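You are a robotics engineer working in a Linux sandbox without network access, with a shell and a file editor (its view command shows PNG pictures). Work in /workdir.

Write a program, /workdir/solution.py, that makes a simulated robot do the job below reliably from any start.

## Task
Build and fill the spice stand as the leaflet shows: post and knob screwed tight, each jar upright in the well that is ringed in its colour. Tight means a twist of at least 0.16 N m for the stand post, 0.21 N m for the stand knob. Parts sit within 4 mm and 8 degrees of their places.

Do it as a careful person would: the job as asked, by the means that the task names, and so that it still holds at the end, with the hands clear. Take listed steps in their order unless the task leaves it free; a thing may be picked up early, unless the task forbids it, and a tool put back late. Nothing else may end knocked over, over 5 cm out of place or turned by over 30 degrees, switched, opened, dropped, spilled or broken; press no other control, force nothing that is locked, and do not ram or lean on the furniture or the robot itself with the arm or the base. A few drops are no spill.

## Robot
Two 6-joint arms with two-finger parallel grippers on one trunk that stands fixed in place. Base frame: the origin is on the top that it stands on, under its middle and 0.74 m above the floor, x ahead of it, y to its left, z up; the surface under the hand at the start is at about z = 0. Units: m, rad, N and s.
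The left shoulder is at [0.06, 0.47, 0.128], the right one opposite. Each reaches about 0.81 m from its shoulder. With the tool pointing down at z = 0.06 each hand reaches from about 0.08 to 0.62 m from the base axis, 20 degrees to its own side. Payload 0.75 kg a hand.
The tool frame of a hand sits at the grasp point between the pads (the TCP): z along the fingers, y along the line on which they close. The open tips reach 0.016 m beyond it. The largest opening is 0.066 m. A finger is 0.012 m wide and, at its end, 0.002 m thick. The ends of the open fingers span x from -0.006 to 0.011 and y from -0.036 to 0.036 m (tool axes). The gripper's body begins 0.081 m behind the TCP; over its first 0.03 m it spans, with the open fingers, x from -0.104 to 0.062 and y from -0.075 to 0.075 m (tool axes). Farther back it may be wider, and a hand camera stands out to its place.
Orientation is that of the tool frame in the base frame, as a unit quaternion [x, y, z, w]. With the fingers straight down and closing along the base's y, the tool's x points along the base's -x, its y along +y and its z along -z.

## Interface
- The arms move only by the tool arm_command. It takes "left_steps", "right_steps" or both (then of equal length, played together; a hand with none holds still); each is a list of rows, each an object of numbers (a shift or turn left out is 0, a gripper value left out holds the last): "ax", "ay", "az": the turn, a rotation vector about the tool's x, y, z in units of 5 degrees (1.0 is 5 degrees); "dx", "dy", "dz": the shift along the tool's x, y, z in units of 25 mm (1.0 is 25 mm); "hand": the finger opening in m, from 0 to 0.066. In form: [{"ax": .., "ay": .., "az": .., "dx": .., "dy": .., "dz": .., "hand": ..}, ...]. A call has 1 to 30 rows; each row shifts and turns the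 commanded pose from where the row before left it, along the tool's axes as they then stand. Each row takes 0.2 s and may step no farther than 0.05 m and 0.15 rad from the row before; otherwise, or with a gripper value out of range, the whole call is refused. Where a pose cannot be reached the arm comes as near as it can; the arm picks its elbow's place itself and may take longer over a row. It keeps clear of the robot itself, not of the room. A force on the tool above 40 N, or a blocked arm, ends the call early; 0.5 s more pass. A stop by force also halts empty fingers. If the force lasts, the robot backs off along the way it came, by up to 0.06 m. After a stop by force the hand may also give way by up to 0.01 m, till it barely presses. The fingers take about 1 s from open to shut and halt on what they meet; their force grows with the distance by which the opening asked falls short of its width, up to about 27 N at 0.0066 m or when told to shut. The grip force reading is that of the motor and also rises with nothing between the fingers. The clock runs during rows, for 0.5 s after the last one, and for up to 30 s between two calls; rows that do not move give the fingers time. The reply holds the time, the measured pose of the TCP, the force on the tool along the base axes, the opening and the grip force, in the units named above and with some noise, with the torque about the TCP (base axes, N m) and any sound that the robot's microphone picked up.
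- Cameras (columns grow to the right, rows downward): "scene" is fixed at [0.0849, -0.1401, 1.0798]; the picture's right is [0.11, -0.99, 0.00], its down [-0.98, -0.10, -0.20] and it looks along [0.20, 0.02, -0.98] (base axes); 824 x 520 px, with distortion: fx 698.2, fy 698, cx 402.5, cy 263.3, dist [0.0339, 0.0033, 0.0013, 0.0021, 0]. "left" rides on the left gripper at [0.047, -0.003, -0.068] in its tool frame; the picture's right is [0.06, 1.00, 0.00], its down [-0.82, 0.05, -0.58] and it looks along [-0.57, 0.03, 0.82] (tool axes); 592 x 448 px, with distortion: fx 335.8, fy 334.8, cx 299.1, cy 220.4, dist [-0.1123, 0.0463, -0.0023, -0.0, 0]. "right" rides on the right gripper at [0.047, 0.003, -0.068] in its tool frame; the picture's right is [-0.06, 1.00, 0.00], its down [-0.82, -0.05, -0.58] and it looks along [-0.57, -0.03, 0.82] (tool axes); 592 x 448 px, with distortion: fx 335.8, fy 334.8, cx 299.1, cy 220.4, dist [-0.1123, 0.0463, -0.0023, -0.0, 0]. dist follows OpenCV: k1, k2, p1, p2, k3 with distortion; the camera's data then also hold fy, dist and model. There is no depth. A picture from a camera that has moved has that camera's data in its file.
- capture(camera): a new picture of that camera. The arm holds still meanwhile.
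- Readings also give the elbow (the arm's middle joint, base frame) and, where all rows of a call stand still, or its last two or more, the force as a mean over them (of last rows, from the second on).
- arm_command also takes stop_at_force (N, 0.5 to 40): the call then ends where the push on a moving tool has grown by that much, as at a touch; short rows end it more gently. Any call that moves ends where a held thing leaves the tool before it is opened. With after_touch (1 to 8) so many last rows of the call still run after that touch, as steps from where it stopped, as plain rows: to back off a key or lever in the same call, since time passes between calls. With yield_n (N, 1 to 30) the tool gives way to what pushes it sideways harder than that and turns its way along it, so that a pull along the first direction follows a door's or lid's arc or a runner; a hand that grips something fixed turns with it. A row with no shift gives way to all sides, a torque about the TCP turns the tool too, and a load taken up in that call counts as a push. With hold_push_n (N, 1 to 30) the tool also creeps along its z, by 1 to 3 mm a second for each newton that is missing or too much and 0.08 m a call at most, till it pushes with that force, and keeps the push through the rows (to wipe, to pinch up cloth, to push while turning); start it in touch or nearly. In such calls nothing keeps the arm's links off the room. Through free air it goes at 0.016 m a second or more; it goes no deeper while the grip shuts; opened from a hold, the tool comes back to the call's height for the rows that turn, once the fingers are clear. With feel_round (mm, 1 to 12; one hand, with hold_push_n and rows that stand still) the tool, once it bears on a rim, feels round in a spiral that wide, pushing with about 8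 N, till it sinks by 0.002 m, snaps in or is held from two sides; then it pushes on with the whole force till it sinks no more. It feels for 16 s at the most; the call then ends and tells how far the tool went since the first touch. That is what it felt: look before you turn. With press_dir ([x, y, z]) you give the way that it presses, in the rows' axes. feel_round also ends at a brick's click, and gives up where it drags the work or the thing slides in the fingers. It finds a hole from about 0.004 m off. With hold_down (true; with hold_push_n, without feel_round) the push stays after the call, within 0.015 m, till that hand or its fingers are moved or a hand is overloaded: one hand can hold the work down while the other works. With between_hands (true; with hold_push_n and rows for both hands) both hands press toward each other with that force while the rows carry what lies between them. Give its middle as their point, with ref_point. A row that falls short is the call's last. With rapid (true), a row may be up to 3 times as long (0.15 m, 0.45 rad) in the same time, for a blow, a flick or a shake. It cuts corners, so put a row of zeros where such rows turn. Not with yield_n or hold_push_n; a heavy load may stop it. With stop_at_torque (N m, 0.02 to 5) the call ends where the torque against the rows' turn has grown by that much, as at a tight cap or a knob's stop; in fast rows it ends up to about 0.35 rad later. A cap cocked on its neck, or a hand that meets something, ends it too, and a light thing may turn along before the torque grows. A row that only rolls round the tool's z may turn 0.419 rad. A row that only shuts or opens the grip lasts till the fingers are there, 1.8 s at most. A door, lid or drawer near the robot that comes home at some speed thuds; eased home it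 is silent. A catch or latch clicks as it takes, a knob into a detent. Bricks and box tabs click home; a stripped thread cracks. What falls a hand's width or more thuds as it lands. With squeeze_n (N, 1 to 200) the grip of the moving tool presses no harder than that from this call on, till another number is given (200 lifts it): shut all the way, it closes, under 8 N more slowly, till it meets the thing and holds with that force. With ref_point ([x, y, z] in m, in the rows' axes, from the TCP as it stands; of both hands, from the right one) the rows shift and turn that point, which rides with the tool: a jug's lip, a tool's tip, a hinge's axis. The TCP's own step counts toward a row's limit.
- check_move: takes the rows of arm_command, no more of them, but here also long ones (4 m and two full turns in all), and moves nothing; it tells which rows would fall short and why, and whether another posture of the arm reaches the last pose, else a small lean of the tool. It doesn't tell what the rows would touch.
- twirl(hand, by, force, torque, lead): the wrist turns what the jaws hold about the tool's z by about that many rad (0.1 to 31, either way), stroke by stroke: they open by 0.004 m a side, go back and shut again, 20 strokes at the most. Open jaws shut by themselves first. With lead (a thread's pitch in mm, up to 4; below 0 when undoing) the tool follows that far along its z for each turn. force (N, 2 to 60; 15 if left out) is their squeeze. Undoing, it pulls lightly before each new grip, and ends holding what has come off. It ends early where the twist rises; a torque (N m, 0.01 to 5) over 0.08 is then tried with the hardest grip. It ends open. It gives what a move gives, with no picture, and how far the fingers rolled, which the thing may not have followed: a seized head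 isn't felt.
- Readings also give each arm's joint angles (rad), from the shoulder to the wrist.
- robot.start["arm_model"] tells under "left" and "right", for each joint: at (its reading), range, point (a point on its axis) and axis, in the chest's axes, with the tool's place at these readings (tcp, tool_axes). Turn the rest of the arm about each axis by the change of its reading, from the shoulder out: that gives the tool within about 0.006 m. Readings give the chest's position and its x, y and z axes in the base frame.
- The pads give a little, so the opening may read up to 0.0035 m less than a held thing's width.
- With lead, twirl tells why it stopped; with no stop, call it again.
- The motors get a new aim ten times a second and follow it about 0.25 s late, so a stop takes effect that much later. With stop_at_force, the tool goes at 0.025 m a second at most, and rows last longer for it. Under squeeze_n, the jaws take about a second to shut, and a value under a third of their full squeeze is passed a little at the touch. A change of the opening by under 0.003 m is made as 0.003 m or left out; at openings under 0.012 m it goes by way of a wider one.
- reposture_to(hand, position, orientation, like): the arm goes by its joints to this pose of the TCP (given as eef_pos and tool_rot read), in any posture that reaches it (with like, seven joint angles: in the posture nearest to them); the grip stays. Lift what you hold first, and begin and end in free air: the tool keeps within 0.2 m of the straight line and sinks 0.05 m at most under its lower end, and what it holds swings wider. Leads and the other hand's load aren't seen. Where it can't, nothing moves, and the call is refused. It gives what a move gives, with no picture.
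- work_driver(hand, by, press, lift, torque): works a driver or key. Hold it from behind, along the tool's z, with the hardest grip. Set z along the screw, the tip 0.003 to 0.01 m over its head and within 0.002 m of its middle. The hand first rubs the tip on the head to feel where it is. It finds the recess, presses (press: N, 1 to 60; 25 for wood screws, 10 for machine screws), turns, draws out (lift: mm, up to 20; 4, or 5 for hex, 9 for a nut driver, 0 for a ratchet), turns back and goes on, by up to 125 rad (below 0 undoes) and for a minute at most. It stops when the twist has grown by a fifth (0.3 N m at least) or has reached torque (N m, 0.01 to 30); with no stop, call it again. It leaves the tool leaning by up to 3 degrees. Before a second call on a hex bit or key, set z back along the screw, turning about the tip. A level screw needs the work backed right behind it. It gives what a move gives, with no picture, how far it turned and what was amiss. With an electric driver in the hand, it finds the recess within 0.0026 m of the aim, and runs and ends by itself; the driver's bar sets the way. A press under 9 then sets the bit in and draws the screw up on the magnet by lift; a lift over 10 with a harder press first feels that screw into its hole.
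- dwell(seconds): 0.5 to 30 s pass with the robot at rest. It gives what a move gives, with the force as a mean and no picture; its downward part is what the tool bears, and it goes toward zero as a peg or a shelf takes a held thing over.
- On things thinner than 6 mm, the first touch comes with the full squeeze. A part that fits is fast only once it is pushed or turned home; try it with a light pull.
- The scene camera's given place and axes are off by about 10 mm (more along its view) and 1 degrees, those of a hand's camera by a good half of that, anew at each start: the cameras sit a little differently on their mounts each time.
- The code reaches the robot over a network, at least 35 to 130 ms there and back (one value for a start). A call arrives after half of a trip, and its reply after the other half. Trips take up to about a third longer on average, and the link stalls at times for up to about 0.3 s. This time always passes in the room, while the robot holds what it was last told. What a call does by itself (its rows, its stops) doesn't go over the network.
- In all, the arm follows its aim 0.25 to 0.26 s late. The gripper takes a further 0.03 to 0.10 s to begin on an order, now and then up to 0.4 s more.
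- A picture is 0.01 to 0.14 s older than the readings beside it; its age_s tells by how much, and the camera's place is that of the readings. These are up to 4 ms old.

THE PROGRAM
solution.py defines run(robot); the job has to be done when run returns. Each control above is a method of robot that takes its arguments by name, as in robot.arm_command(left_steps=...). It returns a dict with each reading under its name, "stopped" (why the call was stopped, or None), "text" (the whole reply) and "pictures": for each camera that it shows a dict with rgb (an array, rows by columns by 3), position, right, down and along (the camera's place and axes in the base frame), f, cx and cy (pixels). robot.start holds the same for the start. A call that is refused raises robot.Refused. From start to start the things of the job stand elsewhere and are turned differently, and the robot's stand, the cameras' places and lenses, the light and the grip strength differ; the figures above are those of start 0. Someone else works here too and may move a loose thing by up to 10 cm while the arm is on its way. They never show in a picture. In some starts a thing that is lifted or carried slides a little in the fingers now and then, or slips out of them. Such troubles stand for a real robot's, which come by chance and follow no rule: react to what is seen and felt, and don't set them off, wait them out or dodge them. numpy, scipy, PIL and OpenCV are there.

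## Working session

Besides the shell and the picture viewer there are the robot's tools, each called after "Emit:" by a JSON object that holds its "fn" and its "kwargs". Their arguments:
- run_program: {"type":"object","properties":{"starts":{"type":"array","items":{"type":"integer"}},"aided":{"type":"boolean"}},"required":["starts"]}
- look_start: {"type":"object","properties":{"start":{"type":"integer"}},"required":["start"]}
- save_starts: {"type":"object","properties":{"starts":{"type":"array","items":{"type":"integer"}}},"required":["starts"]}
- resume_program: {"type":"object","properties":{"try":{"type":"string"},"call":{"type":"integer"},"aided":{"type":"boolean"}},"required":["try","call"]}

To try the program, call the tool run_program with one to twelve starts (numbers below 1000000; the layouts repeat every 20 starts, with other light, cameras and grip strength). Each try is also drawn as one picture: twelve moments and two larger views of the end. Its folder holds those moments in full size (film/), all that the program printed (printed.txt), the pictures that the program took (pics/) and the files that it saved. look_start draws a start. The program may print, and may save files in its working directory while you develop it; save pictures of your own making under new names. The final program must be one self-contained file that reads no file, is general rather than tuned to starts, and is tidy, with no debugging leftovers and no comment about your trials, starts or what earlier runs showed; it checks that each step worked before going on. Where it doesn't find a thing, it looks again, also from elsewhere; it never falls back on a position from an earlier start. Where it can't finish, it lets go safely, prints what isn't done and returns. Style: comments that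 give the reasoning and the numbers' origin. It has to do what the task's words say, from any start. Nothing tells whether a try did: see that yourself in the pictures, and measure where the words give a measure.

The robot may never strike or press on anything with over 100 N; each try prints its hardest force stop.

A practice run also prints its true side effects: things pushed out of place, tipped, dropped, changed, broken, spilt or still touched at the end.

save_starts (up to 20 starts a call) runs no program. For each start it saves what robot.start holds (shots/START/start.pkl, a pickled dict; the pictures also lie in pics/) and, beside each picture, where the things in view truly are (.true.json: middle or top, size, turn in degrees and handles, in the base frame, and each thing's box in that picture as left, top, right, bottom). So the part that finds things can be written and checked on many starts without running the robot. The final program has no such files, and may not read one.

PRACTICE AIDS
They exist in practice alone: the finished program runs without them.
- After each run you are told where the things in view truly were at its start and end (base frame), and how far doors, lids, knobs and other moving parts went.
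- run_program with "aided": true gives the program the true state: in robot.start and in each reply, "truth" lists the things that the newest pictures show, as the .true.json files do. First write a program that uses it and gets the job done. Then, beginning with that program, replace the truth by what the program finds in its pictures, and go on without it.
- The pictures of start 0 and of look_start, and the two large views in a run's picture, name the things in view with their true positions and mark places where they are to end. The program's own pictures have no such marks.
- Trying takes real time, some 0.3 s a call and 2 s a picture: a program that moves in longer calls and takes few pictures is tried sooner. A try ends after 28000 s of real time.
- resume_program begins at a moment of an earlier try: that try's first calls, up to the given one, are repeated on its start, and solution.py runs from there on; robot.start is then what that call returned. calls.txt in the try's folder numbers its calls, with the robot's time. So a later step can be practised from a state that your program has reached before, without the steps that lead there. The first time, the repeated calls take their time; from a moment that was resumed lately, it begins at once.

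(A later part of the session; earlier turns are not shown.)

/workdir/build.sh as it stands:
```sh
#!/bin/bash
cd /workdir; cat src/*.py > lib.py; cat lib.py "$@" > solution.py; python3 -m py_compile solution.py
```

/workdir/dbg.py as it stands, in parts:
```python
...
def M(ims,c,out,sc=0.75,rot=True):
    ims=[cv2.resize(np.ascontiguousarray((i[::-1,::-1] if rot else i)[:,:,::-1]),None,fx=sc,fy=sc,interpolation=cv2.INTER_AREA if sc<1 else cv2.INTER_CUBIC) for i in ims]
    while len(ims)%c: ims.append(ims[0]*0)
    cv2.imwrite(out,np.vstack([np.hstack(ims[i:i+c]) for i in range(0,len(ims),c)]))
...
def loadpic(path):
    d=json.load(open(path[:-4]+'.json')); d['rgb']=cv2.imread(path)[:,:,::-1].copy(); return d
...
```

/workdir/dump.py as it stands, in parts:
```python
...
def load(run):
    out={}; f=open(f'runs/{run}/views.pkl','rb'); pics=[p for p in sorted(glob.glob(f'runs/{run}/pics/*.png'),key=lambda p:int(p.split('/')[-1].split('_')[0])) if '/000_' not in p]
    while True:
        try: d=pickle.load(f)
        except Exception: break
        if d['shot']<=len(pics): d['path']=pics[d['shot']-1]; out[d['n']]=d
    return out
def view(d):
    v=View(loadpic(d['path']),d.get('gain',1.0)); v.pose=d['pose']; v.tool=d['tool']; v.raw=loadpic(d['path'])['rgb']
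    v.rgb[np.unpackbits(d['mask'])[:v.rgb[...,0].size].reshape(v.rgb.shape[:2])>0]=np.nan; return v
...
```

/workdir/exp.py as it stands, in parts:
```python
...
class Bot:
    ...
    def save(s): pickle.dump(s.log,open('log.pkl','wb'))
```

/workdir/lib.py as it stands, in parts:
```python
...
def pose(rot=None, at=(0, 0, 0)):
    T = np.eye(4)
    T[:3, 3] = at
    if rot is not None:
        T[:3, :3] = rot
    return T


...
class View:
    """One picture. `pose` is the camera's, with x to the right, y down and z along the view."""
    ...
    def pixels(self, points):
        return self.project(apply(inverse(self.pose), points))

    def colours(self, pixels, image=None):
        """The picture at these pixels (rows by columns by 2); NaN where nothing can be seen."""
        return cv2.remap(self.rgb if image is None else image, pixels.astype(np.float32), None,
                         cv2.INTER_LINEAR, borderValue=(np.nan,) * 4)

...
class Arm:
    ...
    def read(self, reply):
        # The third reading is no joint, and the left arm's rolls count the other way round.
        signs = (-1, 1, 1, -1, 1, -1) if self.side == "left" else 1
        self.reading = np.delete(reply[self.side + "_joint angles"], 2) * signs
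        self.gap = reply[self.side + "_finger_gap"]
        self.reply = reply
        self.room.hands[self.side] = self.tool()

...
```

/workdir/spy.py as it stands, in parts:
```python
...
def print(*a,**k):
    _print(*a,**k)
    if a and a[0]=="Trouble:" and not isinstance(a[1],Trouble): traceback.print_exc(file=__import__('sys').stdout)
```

```bash
cd /workdir && cat spy.py x9.py x10.py sm.sh dump.py ed.py; ls runs | tail -30
```

```text
import pickle, time, traceback
np.set_printoptions(precision=4, suppress=True, linewidth=220)
class Spy:
    def __init__(s,robot): s.robot=robot; s.start=robot.start; s.Refused=robot.Refused; s.truth={}; s.note(robot.start); s.n=0; s.t=0; s.shots=0
    def note(s,r):
        for t in r.get('truth',[]): s.truth[t['name']]=t
    def __getattr__(s,n):
        def f(**k):
            r=getattr(s.robot,n)(**k); s.note(r); s.n+=1; s.shots+=n=='capture'; s.t=r.get('time_s',s.t)
            odd=[l for l in r.get('text','').split('\n') if not l.startswith(('stops so far','time_s','left_','right_','chest','left joints','right joints','head pan'))]
            if odd and n!='capture': print('    call',s.n,n,f't{s.t:.0f}',str(odd)[:400])
            return r
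        return f
    def of(s,part):
        key=part.name.split()[0]
        c=[t for k,t in s.truth.items() if key in k.split() and 'tray' not in k and (k.endswith('jar') or k.endswith(key))]
        return c[0] if c else None
SPY=None
def err(part,T):
    t=SPY.of(part)
    if not t or T is None: return ''
    c=apply(T,{FOOT:(0,0,-0.006),TIER:(0,0,-0.01)}.get(part,(0,0,part.height/2)))
    return f"err {((c-t['centre'])*1000).round().astype(int)} tilt {lean(T)/DEG:.1f}/{t['tilt']}"+(f" yaw {bearing(T[:,0])/DEG:.1f}/{t['yaw']}" if isinstance(part,Plate) else '')
def nm(a):
    if isinstance(a,Arm): return a.side
    if hasattr(a,'name'): return a.name
    if isinstance(a,Grip): return f'tilt{-np.arctan2(a.in_hand[0,2],-a.in_hand[2,2])/DEG:.0f}'
    if isinstance(a,np.ndarray) and a.shape==(4,4): return str(a[:3,3].round(3))
    return ''
def trace(cls,name,after=None,head=True):
    f=getattr(cls,name)
    def g(self,*a,**k):
        if head: print(f'[{SPY.n} t{SPY.t:.0f} cpu{time.process_time():.0f}]',name,*[nm(x) for x in a],flush=True)
        r=f(self,*a,**k)
        if after: after(self,r,*a)
        return r
    setattr(cls,name,g)
def a_near(self,r,view,part,*a):
    f,sh=r; print(f'      {SPY.n} near',part.name,f'shown {sh:.2f}',*( (f.hits,f'{f.share:.2f}',err(part,f.pose)) if f else ('NONE',)))
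def a_any(self,f,view,part,*a):
    if f or len(a)>1: print(f'      {SPY.n} anywhere',part.name,*( (f.hits,f'{f.share:.2f}',err(part,f.pose)) if f else ('NONE',)))
def a_held(self,r,arm,view):
    print(f'      {SPY.n} held',(arm.in_hand[:3,3]*1000).round(1),arm.in_hand[:3,2].round(3),r.hits,f'{r.share:.2f}','gap',arm.gap,err(arm.held,view.tool@arm.in_hand))
def a_sight(self,r,arm,w):
    o=r[0]; print(f'    {SPY.n} sight off',(r[1][:3,:3]@o[:3,3]*1000).round(1),f'{lean(o)/DEG:.1f} deg','F',arm.reply[arm.side+'_contact_force'])
def a_seat(self,r,view,part):
    t=SPY.of(part); f=SPY.of(SEATS[part][0]); print('    SEATED',part.name,t and (t['centre'],t['tilt']),f and (f['centre'],f['yaw']))
def spy(robot):
    global SPY
    SPY=Spy(robot)
    import sys; sys.stdout=open('log.txt','w',buffering=1)
    look=Arm.look; DUMP=open('views.pkl','wb')
    def dump(v,room,arm=None):
        pickle.dump(dict(n=SPY.n,shot=SPY.shots,lens=v.lens,pose=v.pose,tool=getattr(v,'tool',None),side=arm and arm.side,gap=arm and arm.gap,gain=arm.gain,held=arm and arm.held and arm.held.name,in_hand=arm and arm.in_hand,
            places={p.name:T for p,T in room.places.items()},stand=[p.name for p in room.stand],truth=dict(SPY.truth),mask=np.packbits(np.isnan(v.rgb[...,0]))),DUMP); DUMP.flush(); return v
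    Arm.look=lambda self: dump(look(self),self.room,self)
    for n in ('install','pick','lower','put_aside','relay','recover','tighten','free_hand','post_watcher','roll_out','make_room','detour','look_over','set_down_anyhow'):
        if hasattr(Job,n): trace(Job,n)
    for n in ('inspect','find','calibrate','survey'):
        if hasattr(Lookout,n): trace(Lookout,n)
    trace(Lookout,'near',a_near,False); trace(Lookout,'anywhere',a_any,False); trace(Lookout,'measure_held',a_held,False)
    trace(Job,'sight',a_sight,False); trace(Job,'check_seat',a_seat,False)
    f=globals()['fit_linkages']
    def g(s,foot):
        t=time.process_time(); r=f(s,foot); print('   calib',[len(v) for v in s.values()],round(r[1],1),err(FOOT,r[0]),[(a.linkage.offsets/DEG).round(1) for a in s],round(time.process_time()-t,1)); return r
    globals()['fit_linkages']=g
    return SPY

def run(robot):
    robot=spy(robot)
    try: Job(robot).work()
    except Exception: traceback.print_exc(file=__import__('sys').stdout)
    print('END',SPY.n,SPY.t,SPY.shots,time.process_time())
_bm=best_move
def best_move(part,ways,end):
    m=_bm(part,ways,end)
    if 0: print('      plan',part.name,len(ways),end[:3,3].round(3),round(lean(end)/DEG),m.arm and (round(m[0]*1000),nm(m[1]),nm(m[2])))
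    return m
_roll=Arm.roll
def roll(self,angle,*a,**k):
    r=_roll(self,angle,*a,**k); print(f'      {SPY.n} roll {angle:.2f} -> {self.reading[5]:.2f}',self.reply[self.side+'_ft_torque'][2],self.reply[self.side+'_contact_force'][2],self.gap,r or ''); return r
Arm.roll=roll

_print=print
def print(*a,**k):
    _print(*a,**k)
    if a and a[0]=="Trouble:" and not isinstance(a[1],Trouble): traceback.print_exc(file=__import__('sys').stdout)

# deliberate drops on the first carry of a part
import random
DROPPED=set(); CHANCE=lambda part: 0.4 if part in JARS.values() else 0.0
_travel=Arm.travel
def travel(self,T):
    if self.held and self.held not in DROPPED:
        DROPPED.add(self.held); rng=random.Random(int(SPY.t*1000))
        if rng.random()<CHANCE(self.held):
            corners=[self.aim]+self.route(self.linkage.joints(T))
            path=np.vstack([self.between(a,b,0.035) for a,b in zip(corners,corners[1:])])
            k=1+int(rng.random()*0.85*len(path)); self.trim=np.zeros(3)
            self.follow(path[:k])
            self.read(self.robot.arm_command(**{self.side+'_steps':[{'hand':0.066},{}]})); self.grip(0.0)
            print('DROP',self.held.name,(self.tool()@self.in_hand)[:3,3].round(3))
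            raise Trouble('dropped on purpose')
    return _travel(self,T)
Arm.travel=travel
_ms=Lookout.make_sure
def make_sure(self):
    busy=bool(self.lost); _ms(self)
    if busy: print('FALLEN',[(k.split()[0],t['centre'],t['tilt']) for k,t in SPY.truth.items() if t['tilt']>4])
Lookout.make_sure=make_sure

# deliberate drops on the first carry of a part
import random
DROPPED=set(); CHANCE=lambda part: float(part is not TIER); STEPS[:]=[[POST],[TIER],[KNOB]]
_travel=Arm.travel
def travel(self,T):
    if self.held and self.held not in DROPPED:
        DROPPED.add(self.held); rng=random.Random(int(SPY.t*1000))
        if rng.random()<CHANCE(self.held):
            corners=[self.aim]+self.route(self.linkage.joints(T))
            path=np.vstack([self.between(a,b,0.035) for a,b in zip(corners,corners[1:])])
            k=1+int(rng.random()*min(5,len(path))); self.trim=np.zeros(3)
            self.follow(path[:k])
            self.read(self.robot.arm_command(**{self.side+'_steps':[{'hand':0.066},{}]})); self.grip(0.0)
            print('DROP',self.held.name,(self.tool()@self.in_hand)[:3,3].round(3))
            raise Trouble('dropped on purpose')
    return _travel(self,T)
Arm.travel=travel
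_ms=Lookout.make_sure
def make_sure(self):
    busy=bool(self.lost); _ms(self)
    if busy: print('FALLEN',[(k.split()[0],t['centre'],t['tilt']) for k,t in SPY.truth.items() if t['tilt']>4])
Lookout.make_sure=make_sure
#!/bin/bash
# summary of a run: sm.sh 023 [lines]
for d in runs/$1_*; do echo "=== $d"; grep -E 'Trouble|DROP|FALLEN|Not in place|built|END|Traceback|Error|    call|\] find' $d/log.txt | grep -v -E 'the torque|torque against' | sed -e 's/; the commanded.*//' -e 's/ cpu[0-9]*//' | cut -c1-140 | uniq -c | sed -e 's/  */ /g' | head -${2:-14}; done
from dbg import *
PARTS={p.name:p for p in [FOOT,TIER,POST,KNOB,*JARS.values()]}
def load(run):
    out={}; f=open(f'runs/{run}/views.pkl','rb'); pics=[p for p in sorted(glob.glob(f'runs/{run}/pics/*.png'),key=lambda p:int(p.split('/')[-1].split('_')[0])) if '/000_' not in p]
    while True:
        try: d=pickle.load(f)
        except Exception: break
        if d['shot']<=len(pics): d['path']=pics[d['shot']-1]; out[d['n']]=d
    return out
def view(d):
    v=View(loadpic(d['path']),d.get('gain',1.0)); v.pose=d['pose']; v.tool=d['tool']; v.raw=loadpic(d['path'])['rgb']
    v.rgb[np.unpackbits(d['mask'])[:v.rgb[...,0].size].reshape(v.rgb.shape[:2])>0]=np.nan; return v
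def world(d):
    class A: pass
    room=Room([]); room.places.update({PARTS[n]:T.copy() for n,T in d['places'].items()}); room.stand={PARTS[n] for n in d['stand']}
    a=A(); a.held=PARTS.get(d['held']); a.in_hand=d['in_hand']; a.tool=lambda: d['tool']; a.gap=d['gap']
    return Lookout(room,[a]),a
def tr(d,part):
    key=part.name.split()[0]
    c=[t for k,t in d['truth'].items() if key in k.split() and 'tray' not in k and (k.endswith('jar') or k.endswith(key))]
    return c[0] if c else None
def over(v,part,T,im=None,sc=1):
    im=v.raw.copy() if im is None else im
    if sc!=1 and im.shape==v.raw.shape: im=big(im,sc)
    points,along,inward,paints=part.edges(apply(inverse(T),v.pose[:3,3])); C=inverse(v.pose)@T
    at,n=edge_pixels(v,lambda p:apply(C,p),points,along,inward); off,mer,ins=nearest_edges(v,at,n,1.5,paints,part.behind)
    for q,o,m,i in zip(at,off,mer,ins): cv2.circle(im,tuple(((q+.5)*sc-.5).round().astype(int).tolist()),2,(0,255,255) if m>.15 and abs(o)<1 else (255,0,0) if i else (255,255,0),-1)
    return im
def sub(path, old, new):
    path='/workdir/src/'+[f for f in __import__('os').listdir('/workdir/src') if f.startswith(path)][0] if '/' not in path else path
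    s=open(path).read(); assert s.count(old)==1,(path,old,s.count(old)); open(path,'w').write(s.replace(old,new))
def cut(path, a, b, new):
    path='/workdir/src/'+[f for f in __import__('os').listdir('/workdir/src') if f.startswith(path)][0]
    s=open(path).read(); i=s.index(a); j=s.index(b,i) if b else len(s); open(path,'w').write(s[:i]+new+s[j:])
023_start104
023_start106
023_start111
023_start113
023_start115
023_start116
023_start117
023_start119
024_start106
024_start113
024_start115
024_start119
025_start120
025_start121
025_start122
025_start123
025_start124
025_start125
025_start126
025_start127
026_start128
026_start129
026_start130
026_start131
026_start132
026_start133
027_start128
027_start129
027_start130
027_start133
```

```bash
cd /workdir && grep -n -E '^(82[0-6]|141[0-4])\b' runs/027_start128/calls.txt | cut -c1-400; head -3 runs/027_start128/calls.txt | cut -c1-300; grep -n -B12 -A4 -E 'call (824|1412) ' runs/027_start128/log.txt | cut -c1-260; ls runs/027_start128 runs/027_start128/film | head -40
```

```text
820:820 2268.4 s arm_command
821:821 2270.5 s arm_command
822:822 2270.6 s capture
823:823 2277.3 s arm_command
824:824 2280.5 s arm_command
825:825 2281.6 s dwell
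826:826 2282.7 s dwell
1410:1410 4081.4 s arm_command
1411:1411 4081.4 s capture
1412:1412 4083.7 s arm_command
1413:1413 4084.8 s dwell
1414:1414 4085.8 s dwell
1 3.8 s arm_command
2 4.6 s reposture_to
3 7.3 s arm_command
756-      801 near knob shown 0.03 NONE
757-      804 near knob shown 0.22 78 0.76 err [-143 -254    2] tilt 89.3/90
758-      805 anywhere knob 73 0.91 err [ -47 -415    5] tilt 82.8/90
759-[805 t2223 cpu706] inspect knob 
760-      807 near knob shown 1.00 NONE
761-      809 near knob shown 1.00 NONE
762-      812 anywhere knob NONE
763-      814 anywhere knob NONE
764-      817 anywhere knob NONE
765-      819 anywhere knob 72 0.88 err [-117  750    8] tilt 73.0/90
766-[819 t2259 cpu719] inspect knob 
767-      822 near knob shown 1.00 NONE
768:    call 824 arm_command t2280 ['stops so far: 1, the hardest at 44 N', 'stopped in row 12 (left hand): the force on the tool passed its limit at 44 N (the readings are from after the stop); the commanded pose is now the measured one']
769-Trouble: the left arm was stopped on its way: stopped in row 12 (left hand): the force on the tool passed its limit at 44 N (the readings are from after the stop); the commanded pose is now the measured one
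770-[824 t2280 cpu719] recover
771-    call 825 dwell t2282 ['stops so far: 1, the hardest at 44 N']
772-    call 826 dwell t2283 ['stops so far: 1, the hardest at 44 N']
--
1742-      1406 near knob shown 1.00 NONE
1743-      1406 near white jar shown 0.89 90 0.79 err [-3  3  3] tilt 0.9/0
1744-      1406 near pink jar shown 0.92 137 0.90 err [-3  7  5] tilt 0.2/0
1745-      1406 near teal jar shown 0.85 125 0.84 err [-5  6  3] tilt 0.3/0
1746-      1406 near yellow jar shown 0.09 NONE
1747-    call 1407 arm_command t4067 ['stops so far: 1, the hardest at 44 N']
1748-      1407 anywhere knob NONE
1749-    call 1408 arm_command t4073 ['stops so far: 1, the hardest at 44 N']
1750-      1409 anywhere knob 52 0.68 err [109 767  -3] tilt 98.0/90
1751-[1409 t4073 cpu1303] inspect knob 
1752-    call 1410 arm_command t4081 ['stops so far: 1, the hardest at 44 N']
1753-      1411 near knob shown 1.00 NONE
1754:    call 1412 arm_command t4084 ['stops so far: 2, the hardest at 44 N', 'stopped in row 7 (left hand): the force on the tool passed its limit at 40 N (the readings are from after the stop); the commanded pose is now the measured one']
1755-Trouble: the left arm was stopped on its way: stopped in row 7 (left hand): the force on the tool passed its limit at 40 N (the readings are from after the stop); the commanded pose is now the measured one
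1756-[1412 t4084 cpu1304] recover
1757-    call 1413 dwell t4085 ['stops so far: 2, the hardest at 44 N']
1758-    call 1414 dwell t4086 ['stops so far: 2, the hardest at 44 N']
runs/027_start128:
calls.txt
film
film.png
log.txt
pics
printed.txt
solution.py
views.pkl

runs/027_start128/film:
00_0s.png
01_83s.png
02_209s.png
03_412s.png
04_846s.png
05_1177s.png
06_1821s.png
07_2524s.png
08_3287s.png
09_3844s.png
10_4512s.png
11_5033s.png
```

View /workdir/runs/027_start128/film.png

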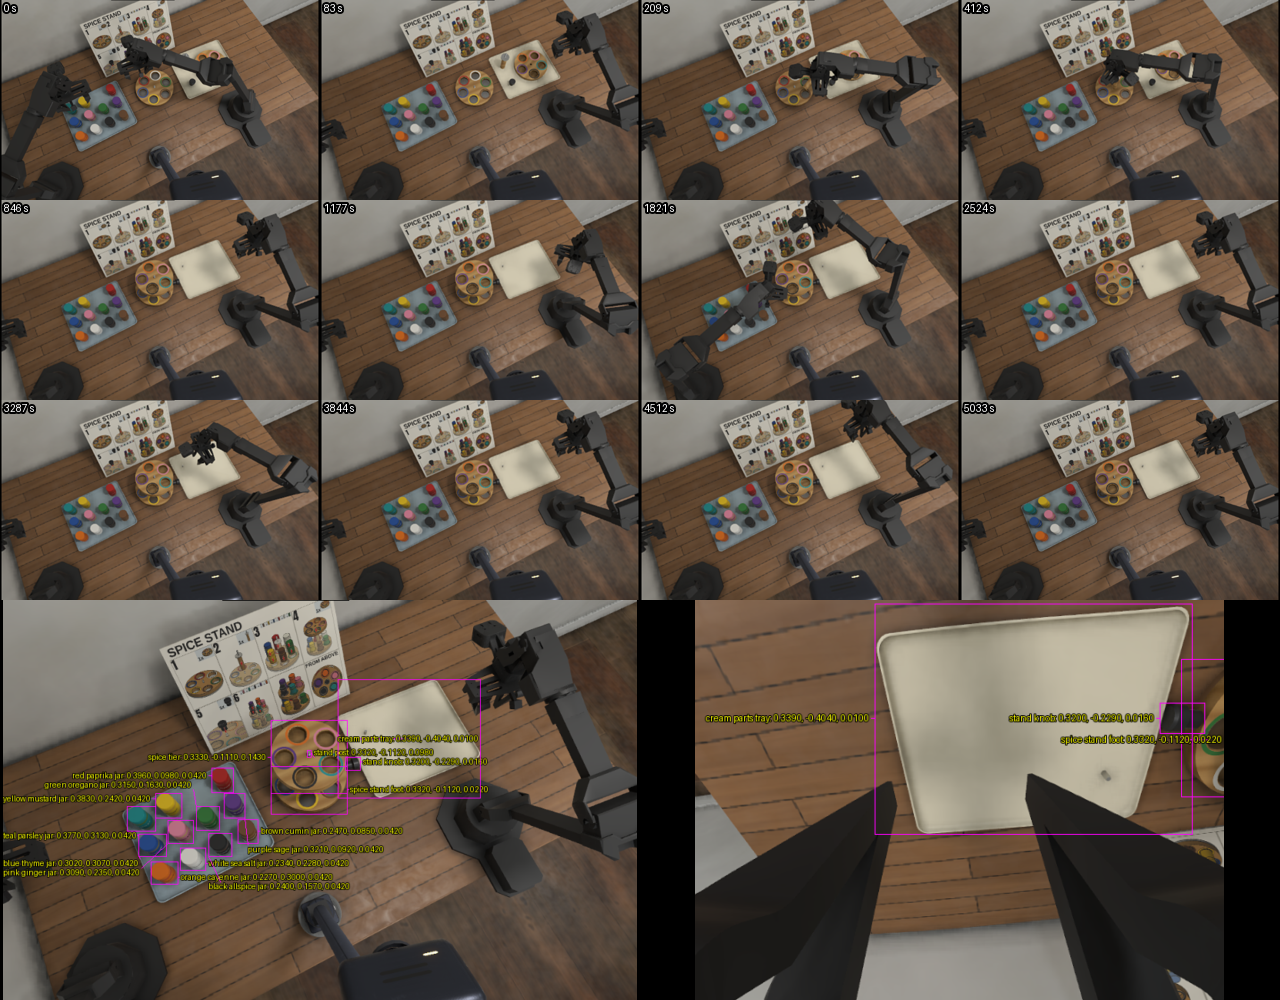

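```bash
cd /workdir && ./build.sh && cat > t40.py <<'E'
from dump import *
D=load('027_start128')
ims=[]
for n in (822,1411,817,819):
    d=D[n]; print(n,d['side'],d['tool'][:3,3].round(3),d['tool'][:3,2].round(2), d['places'].get('knob',np.eye(4))[:3,3].round(3)); ims.append(view(d).raw)
from PIL import Image
Image.fromarray(np.vstack([np.hstack(ims[:2]),np.hstack(ims[2:])])).save('v_a.png')
E
python3 t40.py; sed -n '/^\[3[01][0-9] .*recover/,+40p' runs/027_start128/log.txt | cut -c1-160 | head -60; cat dbg.py
```

```text
822 left [0.249 0.433 0.188] [-0.05  0.1  -0.99] [0.22  0.523 0.019]
1411 left [0.33  0.523 0.176] [ 0.11  0.02 -0.99] [0.427 0.52  0.015]
817 left [0.181 0.299 0.28 ] [-0.16  0.24 -0.96] [0. 0. 0.]
819 left [0.299 0.259 0.265] [ 0.1  -0.01 -1.  ] [0. 0. 0.]
[306 t538 cpu48] recover
[309 t542 cpu48] install knob
[309 t542 cpu48] inspect tier
      311 near tier shown 0.99 228 0.98 err [4 6 0] tilt 0.3/0 yaw -84.4/-85.0
[311 t544 cpu48] find knob
      313 anywhere knob 123 0.75 err [5 4 0] tilt 87.7/90
[313 t546 cpu51] inspect knob 
      315 near knob shown 0.82 101 0.75 err [ 8  7 -6] tilt 88.1/90
      317 near knob shown 0.71 69 0.71 err [ 7  8 -1] tilt 94.8/90
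      318 anywhere knob NONE
      320 anywhere knob 71 0.86 err [-60   9   5] tilt 84.9/90
[320 t577 cpu79] inspect knob 
      322 near knob shown 1.00 NONE
      324 near knob shown 1.00 NONE
      327 near knob shown 0.00 NONE
      329 near knob shown 0.00 NONE
      329 anywhere knob 61 0.82 err [-82  70   1] tilt 90.3/90
[329 t606 cpu91] inspect knob 
      332 near knob shown 0.57 67 0.69 err [-87  94  -2] tilt 106.1/90
      334 near knob shown 0.59 NONE
      337 near knob shown 0.51 NONE
      339 near knob shown 0.51 NONE
      341 anywhere knob NONE
      343 anywhere knob NONE
      346 anywhere knob NONE
      348 anywhere knob 72 0.97 err [110 -24   8] tilt 80.5/90
[348 t690 cpu135] inspect knob 
      350 near knob shown 1.00 NONE
      352 near knob shown 1.00 NONE
      353 anywhere knob 102 0.73 err [27  7 13] tilt 83.8/90
[353 t708 cpu139] inspect knob 
      355 near knob shown 1.00 NONE
      357 near knob shown 1.00 NONE
      360 near knob shown 0.00 NONE
      362 near knob shown 0.00 NONE
      365 anywhere knob NONE
      367 anywhere knob 49 0.64 err [ 28 757   6] tilt 179.8/90
[367 t747 cpu157] inspect knob 
      370 near knob shown 1.00 NONE
      372 near knob shown 1.00 NONE
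      373 anywhere knob NONE
import pickle, json, time, sys, glob
from lib import *
np.set_printoptions(precision=4, suppress=True, linewidth=200)
def M(ims,c,out,sc=0.75,rot=True):
    ims=[cv2.resize(np.ascontiguousarray((i[::-1,::-1] if rot else i)[:,:,::-1]),None,fx=sc,fy=sc,interpolation=cv2.INTER_AREA if sc<1 else cv2.INTER_CUBIC) for i in ims]
    while len(ims)%c: ims.append(ims[0]*0)
    cv2.imwrite(out,np.vstack([np.hstack(ims[i:i+c]) for i in range(0,len(ims),c)]))
def draw(im,v,model,T,col=(0,255,255),sc=1):
    P=model.edges(apply(inverse(T),v.pose[:3,3]))[0]
    for q in v.pixels(apply(T,P)): cv2.circle(im,tuple(((q+.5)*sc-.5).round().astype(int).tolist()),1,col,-1)
def big(rgb,sc=2): return cv2.resize(rgb,None,fx=sc,fy=sc,interpolation=cv2.INTER_CUBIC)
def loadpic(path):
    d=json.load(open(path[:-4]+'.json')); d['rgb']=cv2.imread(path)[:,:,::-1].copy(); return d
def readpose(r,h): return pose(Rotation.from_quat(r[h+'_tool_rot']).as_matrix(),r[h+'_eef_pos'])
def grid(x0,x1,y0,y1,z,step):
    x,y=np.meshgrid(np.arange(x0,x1,step),np.arange(y0,y1,step)); F=np.c_[x.ravel(),y.ravel(),0*x.ravel()+z]; return F,0*F+UP
```

View /workdir/v_a.png

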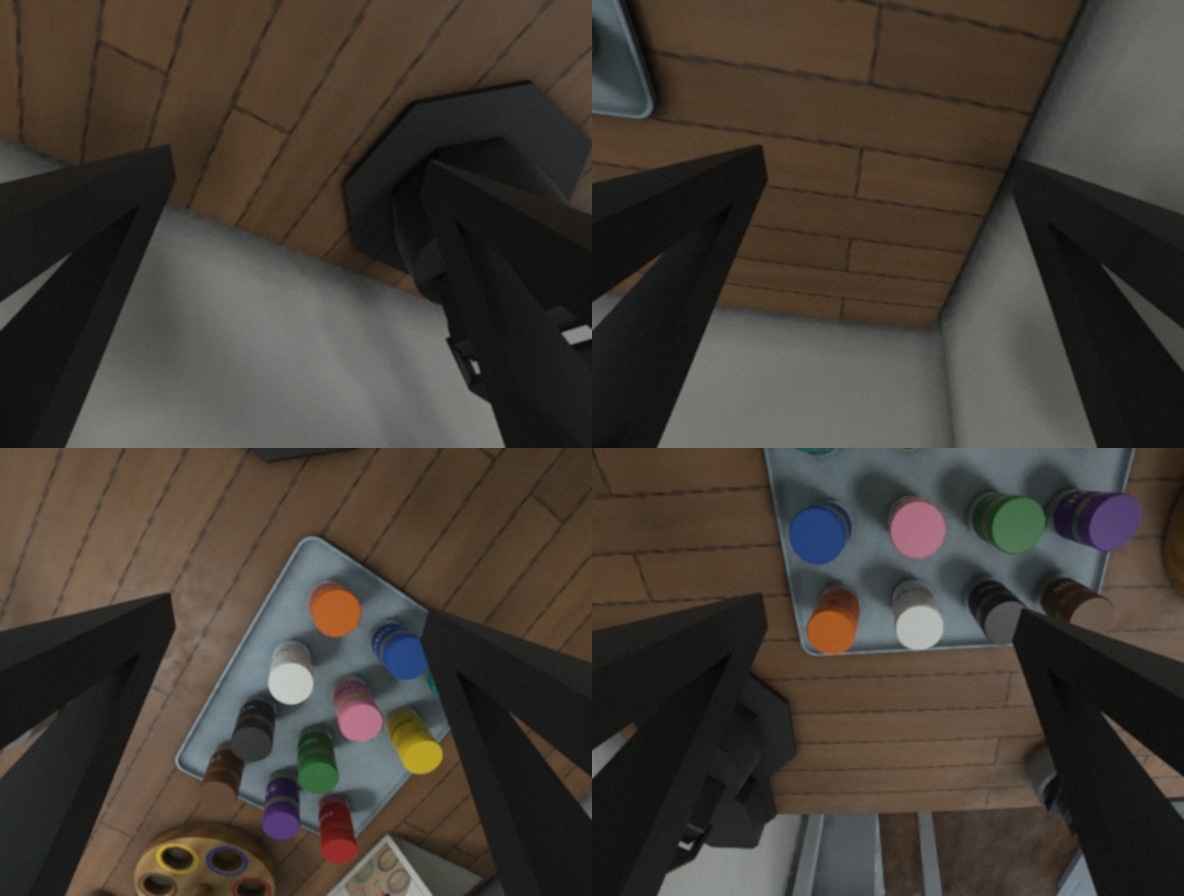

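```bash
cd /workdir && cat > t41.py <<'E'
from dump import *
D=load('027_start128')
def back(v,px,z=0):
    f=lambda p:(v.pixels(np.array([p[0],p[1],z]))-px)
    return least_squares(f,v.pose[:2,3]).x.round(3)
v=view(D[822]); print([back(v,np.array(p)) for p in ((0,140),(190,210),(400,290))])
v=view(D[1411]); print([back(v,np.array(p)) for p in ((1080-592,10),(1000-592,200),(940-592,322),(700-592,308))])
ims=[cv2.imread(f'shots/{s}/pics/000_scene.png')[:,:,::-1] if glob.glob(f'shots/{s}/pics/000_scene.png') else None for s in range(20)]
print([i is None for i in ims])
E
python3 t41.py; ls shots | head -50; ls shots/0 shots/0/pics
```

```text
[array([0.424, 0.648]), array([0.252, 0.628]), array([-0.011,  0.605])]
[array([0.286, 0.63 ]), array([0.437, 0.649]), array([0.644, 0.668]), array([0.702, 0.356])]
[False, False, False, False, False, False, False, False, False, False, False, False, False, False, False, False, False, False, False, False]
0
1
10
100
101
102
103
104
105
106
107
108
109
11
110
111
112
113
114
115
116
117
118
119
12
13
14
15
16
17
18
19
2
3
4
5
6
7
8
9
shots/0:
pics
start.pkl

shots/0/pics:
000_left.json
000_left.png
000_left.true.json
000_right.json
000_right.png
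000_right.true.json
000_scene.json
000_scene.png
000_scene.true.json
```

```bash
cd /workdir && cat > t41.py <<'E'
from dump import *
ims=[]
for s in range(20):
    p=loadpic(f'shots/{s}/pics/000_scene.png'); v=View(p)
    x,y=np.meshgrid(np.arange(0.8,-0.15,-0.005),np.arange(0.8,-0.8,-0.005),indexing='ij')
    im=np.nan_to_num(v.colours(v.pixels(np.stack([x,y,0*x],-1)))).astype(np.uint8)
    for yy in (0.6,0.5,-0.5,-0.6): im[::4,int((0.8-yy)/0.005)]=(0,255,255)
    im[int((0.8-0.5)/0.005),::4]=(0,255,255)
    cv2.putText(im,str(s),(5,20),0,0.7,(255,255,0),2); ims.append(im)
M(ims,4,'v_a.png',1,False)
E
python3 t41.py
```

```text
(no output)
```

View /workdir/v_a.png

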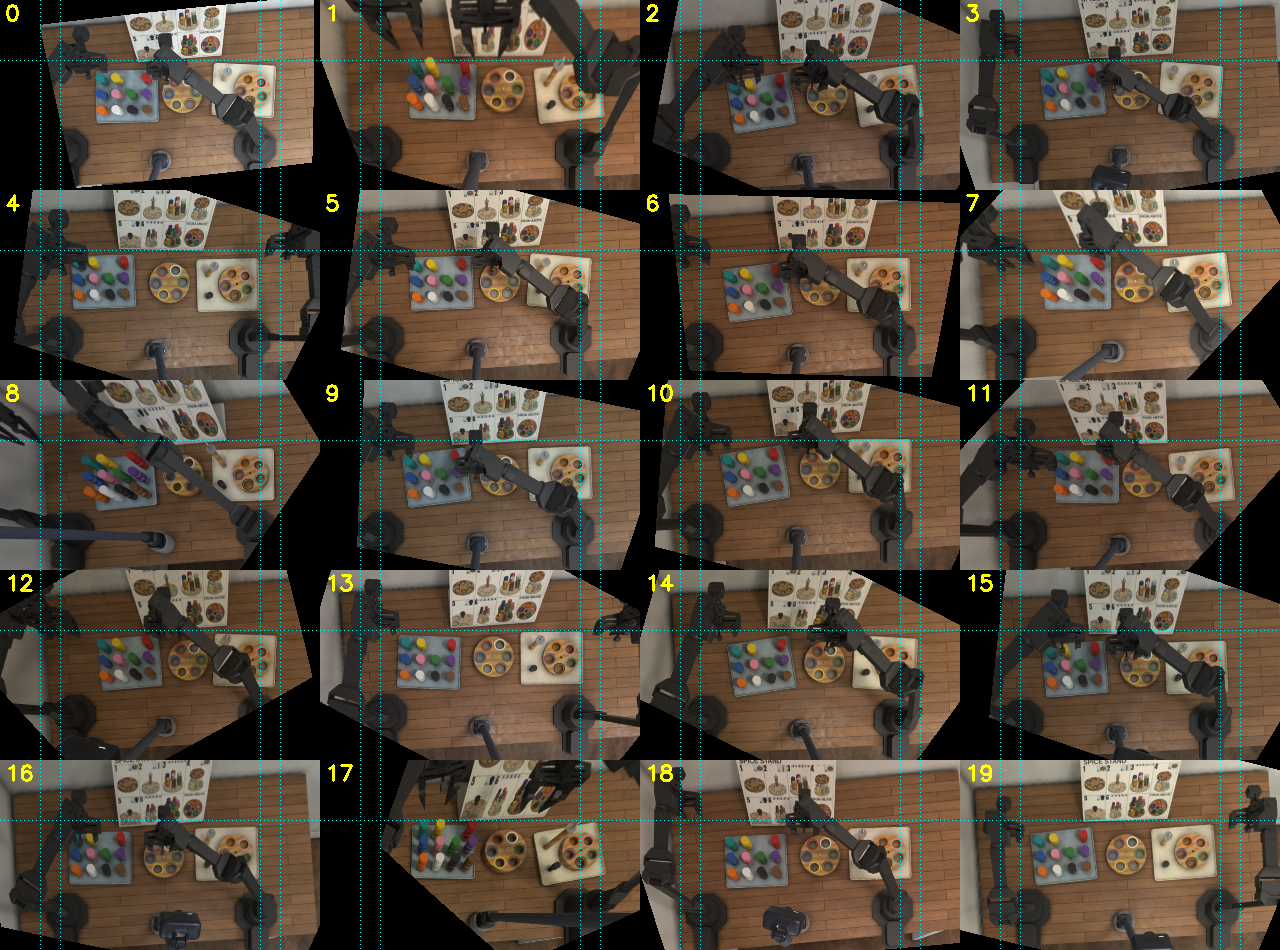

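```bash
cd /workdir && for d in runs/02[3-7]_*; do python3 - "$d" <<'E'
import sys,re
d=sys.argv[1]; L=open(d+'/log.txt').read().split('\n')
on=False; ys=[]; rolls=[]; foot=None
for l in L:
    m=re.search(r'near foot.*yaw \S+/(\S+)',l)
    if m: foot=float(m.group(1))
    if 'tighten' in l and 'knob' in l: on=True
    if on:
        m=re.search(r'near tier.*yaw \S+/(\S+)',l)
        if m and (not ys or ys[-1]!=float(m.group(1))): ys.append(float(m.group(1)))
        m=re.search(r'roll (\S+) -> (\S+) (\S+) (\S+)',l)
        if m: rolls.append((float(m.group(1)),float(m.group(3)),float(m.group(4))))
    if 'SEATED knob' in l: break
if ys: print(d[5:],'foot',foot,'tier',ys,'drag',ys[-1]-ys[0],'|',' '.join(f'{"*" if a>0.05 else "<" if a<0 else ""}{t:.2f}' for a,t,f in rolls[-16:]),'Fz',rolls[-1][2])
E
done
```

```text
023_start104 foot -85.0 tier [-85.0, -83.0, -79.0, -77.0, -72.0, -69.0, -63.0, -67.0] drag 18.0 | 0.07 *0.04 <0.02 0.05 0.01 0.06 0.03 *-0.17 0.20 0.22 0.26 0.29 0.28 0.29 0.35 0.42 Fz 0.6
023_start111 foot -85.0 tier [-86.0, -84.0, -85.0, -89.0] drag -3.0 | 0.04 *0.04 <0.03 0.05 0.02 0.03 0.04 *-0.16 0.16 0.24 0.27 0.28 0.33 0.30 0.34 0.44 Fz 1.3
023_start113 foot -94.0 tier [-89.0, -88.0, -85.0, -83.0, -89.0] drag 0.0 | *0.08 <-0.03 0.06 0.07 0.06 0.06 *-0.16 0.23 0.22 0.26 0.31 0.29 0.32 0.34 0.35 0.46 Fz 0.4
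023_start115 foot -85.0 tier [-85.0, -89.0, -87.0, -84.0, -82.0, -83.0] drag 2.0 | 0.05 0.05 *0.10 <0.03 0.00 0.06 0.01 0.05 *-0.18 0.25 0.25 0.27 0.34 0.39 0.38 0.45 Fz 3.6
023_start116 foot -86.0 tier [-83.0, -84.0] drag -1.0 | 0.08 0.06 *0.04 <0.00 0.05 0.08 0.04 0.05 *-0.21 0.22 0.21 0.27 0.30 0.38 0.36 0.45 Fz 5.0
023_start117 foot -86.0 tier [-82.0, -81.0, -82.0, -83.0, -82.0, -83.0] drag -1.0 | -0.01 0.06 *0.02 <0.02 0.04 0.04 0.03 0.03 *-0.26 0.16 0.33 0.31 0.34 0.33 0.40 0.53 Fz 0.2
023_start119 foot -88.0 tier [-88.0, -89.0, -88.0, -87.0, -86.0, -87.0] drag 1.0 | 0.02 *0.04 <0.01 0.07 0.04 0.03 0.09 *-0.19 0.16 0.24 0.24 0.29 0.32 0.35 0.39 0.42 Fz -0.1
024_start113 foot -87.0 tier [-89.0, -88.0, -86.0, -89.0] drag 0.0 | 0.06 *0.06 <-0.03 0.06 0.06 0.08 0.07 *-0.20 0.19 0.23 0.28 0.33 0.31 0.35 0.37 0.44 Fz -0.1
025_start120 foot -86.0 tier [-86.0, -85.0, -88.0] drag -2.0 | 0.06 0.01 *0.05 <0.02 0.01 0.03 0.04 0.08 *-0.19 0.19 0.27 0.30 0.29 0.31 0.36 0.43 Fz 0.0
025_start121 foot -87.0 tier [-85.0, -87.0] drag -2.0 | *0.06 <-0.02 0.09 0.06 0.06 0.06 *-0.17 0.21 0.24 0.23 0.28 0.32 0.35 0.38 0.38 0.46 Fz 2.3
025_start122 foot -87.0 tier [-87.0, -85.0, -83.0] drag 4.0 | 0.03 *0.02 <-0.01 0.04 0.03 0.02 0.03 *-0.13 0.18 0.21 0.26 0.30 0.31 0.38 0.39 0.44 Fz -0.7
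025_start123 foot -86.0 tier [-89.0, -88.0, -92.0] drag -3.0 | 0.06 *0.07 <0.05 0.05 0.10 0.07 0.07 *-0.18 0.23 0.27 0.27 0.28 0.35 0.35 0.41 0.43 Fz 5.5
025_start124 foot -87.0 tier [-86.0, -87.0, -90.0] drag -4.0 | <0.02 0.09 0.05 0.01 0.09 *-0.20 0.22 0.27 0.29 0.28 0.31 0.35 0.32 0.36 0.38 0.39 Fz 0.6
025_start125 foot -86.0 tier [-87.0, -85.0, -89.0] drag -2.0 | <-0.05 0.02 0.03 0.05 0.06 *-0.15 0.19 0.23 0.23 0.28 0.31 0.27 0.32 0.37 0.41 0.45 Fz 0.8
025_start126 foot -86.0 tier [-87.0, -89.0] drag -2.0 | *0.07 <0.02 0.08 0.08 0.01 0.04 *-0.14 0.22 0.23 0.21 0.27 0.32 0.31 0.35 0.39 0.49 Fz -2.3
025_start127 foot -87.0 tier [-87.0, -86.0, -87.0] drag 0.0 | 0.05 *0.02 <-0.01 0.06 0.06 0.06 0.06 *-0.16 0.19 0.21 0.27 0.29 0.30 0.38 0.40 0.45 Fz 3.8
026_start131 foot -87.0 tier [-85.0, -84.0, -86.0] drag -1.0 | *0.02 <0.00 0.05 0.05 0.02 0.02 *-0.14 0.23 0.19 0.24 0.28 0.32 0.33 0.36 0.37 0.49 Fz 3.5
026_start132 foot -87.0 tier [-85.0, -84.0, -85.0] drag 0.0 | 0.03 *0.03 <0.00 0.05 0.06 0.07 0.02 *-0.16 0.19 0.21 0.27 0.29 0.34 0.39 0.39 0.45 Fz 2.0
027_start129 foot -86.0 tier [-85.0, -83.0, -84.0] drag 1.0 | 0.03 *0.05 <0.03 0.06 0.01 0.05 0.08 *-0.14 0.22 0.26 0.28 0.31 0.32 0.38 0.41 0.44 Fz -2.0
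027_start133 foot -87.0 tier [-86.0, -88.0, -89.0, -90.0, -89.0, -88.0, -96.0] drag -10.0 | 0.03 *0.05 <0.01 0.05 0.06 0.06 0.09 *-0.18 0.22 0.24 0.26 0.33 0.34 0.35 0.34 0.38 Fz 3.7
```

```bash
cd /workdir && for d in runs/02[3-7]_*; do python3 - "$d" <<'E'
import sys,re
import numpy as np
d=sys.argv[1]; L=open(d+'/log.txt').read().split('\n')
on=None; ys=[]; rolls={'post':[],'knob':[]}
for l in L:
    if 'tighten' in l: on='knob' if 'knob' in l else 'post'
    if on=='knob':
        m=re.search(r'near tier.*yaw \S+/(\S+)',l)
        if m: ys.append(float(m.group(1)))
    m=re.search(r'roll (\S+) -> (\S+) (\S+) (\S+)',l)
    if m: rolls[on].append(float(m.group(3)))
    if 'SEATED knob' in l: break
if ys:
    p,k=(np.mean(rolls[n][-3:]) for n in ('post','knob'))
    print(d[5:],'last drag',ys[-1]-ys[-2],ys[-3:],f'post {p:.2f} knob {k:.2f} diff {k-p:.2f}',rolls['post'][-9:])
E
done
```

```text
023_start104 last drag -4.0 [-69.0, -63.0, -67.0] post 0.33 knob 0.35 diff 0.03 [0.04, 0.06, -0.23, 0.2, 0.27, 0.29, 0.33, 0.33, 0.32]
023_start111 last drag -4.0 [-84.0, -85.0, -89.0] post 0.32 knob 0.36 diff 0.04 [0.03, 0.08, 0.04, -0.24, 0.27, 0.25, 0.32, 0.32, 0.31]
023_start113 last drag -6.0 [-85.0, -83.0, -89.0] post 0.25 knob 0.38 diff 0.14 [0.01, -0.23, 0.17, 0.27, 0.29, 0.29, 0.01, 0.34, 0.39]
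023_start115 last drag -1.0 [-84.0, -82.0, -83.0] post 0.31 knob 0.41 diff 0.09 [0.07, 0.21, 0.22, 0.24, 0.28, 0.31, 0.32, 0.29, 0.33]
023_start116 last drag -1.0 [-83.0, -83.0, -84.0] post 0.39 knob 0.40 diff 0.01 [0.26, 0.24, 0.24, 0.03, 0.27, 0.34, 0.31, 0.3, 0.56]
023_start117 last drag 0.0 [-82.0, -83.0, -83.0] post 0.42 knob 0.42 diff -0.00 [0.22, 0.31, 0.33, -0.03, 0.33, 0.31, 0.33, 0.3, 0.64]
023_start119 last drag -1.0 [-87.0, -86.0, -87.0] post 0.32 knob 0.39 diff 0.07 [0.22, 0.27, 0.27, 0.0, 0.32, 0.29, 0.33, 0.3, 0.32]
024_start113 last drag -3.0 [-86.0, -86.0, -89.0] post 0.31 knob 0.39 diff 0.08 [0.27, 0.28, 0.31, 0.01, 0.3, 0.33, 0.32, 0.29, 0.32]
025_start120 last drag -3.0 [-85.0, -85.0, -88.0] post 0.32 knob 0.37 diff 0.05 [0.04, 0.03, -0.24, 0.17, 0.25, 0.29, 0.3, 0.31, 0.35]
025_start121 last drag -2.0 [-85.0, -85.0, -87.0] post 0.32 knob 0.41 diff 0.08 [0.08, 0.04, -0.23, 0.07, 0.27, 0.27, 0.34, 0.34, 0.29]
025_start122 last drag 0.0 [-83.0, -83.0, -83.0] post 0.34 knob 0.40 diff 0.07 [0.24, 0.29, 0.33, 0.34, 0.01, 0.13, 0.28, 0.29, 0.44]
025_start123 last drag -4.0 [-88.0, -88.0, -92.0] post 0.31 knob 0.40 diff 0.08 [0.06, -0.2, 0.18, 0.29, 0.28, 0.03, 0.28, 0.31, 0.35]
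025_start124 last drag -3.0 [-87.0, -87.0, -90.0] post 0.32 knob 0.38 diff 0.05 [-0.03, -0.03, 0.15, 0.2, 0.29, 0.29, 0.3, 0.34, 0.33]
025_start125 last drag -4.0 [-85.0, -85.0, -89.0] post 0.33 knob 0.41 diff 0.08 [0.02, 0.05, -0.27, 0.02, 0.21, 0.29, 0.31, 0.32, 0.37]
025_start126 last drag -2.0 [-87.0, -87.0, -89.0] post 0.30 knob 0.41 diff 0.11 [0.07, 0.03, -0.23, 0.2, 0.25, 0.26, 0.29, 0.29, 0.33]
025_start127 last drag -1.0 [-86.0, -86.0, -87.0] post 0.33 knob 0.41 diff 0.08 [-0.22, 0.27, 0.26, 0.0, 0.29, 0.3, 0.32, 0.34, 0.34]
026_start131 last drag -2.0 [-84.0, -84.0, -86.0] post 0.30 knob 0.41 diff 0.11 [0.02, 0.05, -0.22, 0.19, 0.26, 0.28, 0.28, 0.31, 0.3]
026_start132 last drag -1.0 [-84.0, -84.0, -85.0] post 0.33 knob 0.41 diff 0.08 [0.03, -0.23, 0.14, 0.2, 0.27, 0.33, 0.33, 0.34, 0.32]
027_start129 last drag -1.0 [-83.0, -83.0, -84.0] post 0.31 knob 0.41 diff 0.10 [0.32, 0.02, 0.18, 0.2, 0.31, 0.34, 0.31, 0.3, 0.32]
027_start133 last drag -8.0 [-88.0, -88.0, -96.0] post 0.22 knob 0.36 diff 0.14 [0.06, 0.06, 0.07, -0.23, 0.24, 0.28, 0.28, 0.03, 0.35]
```

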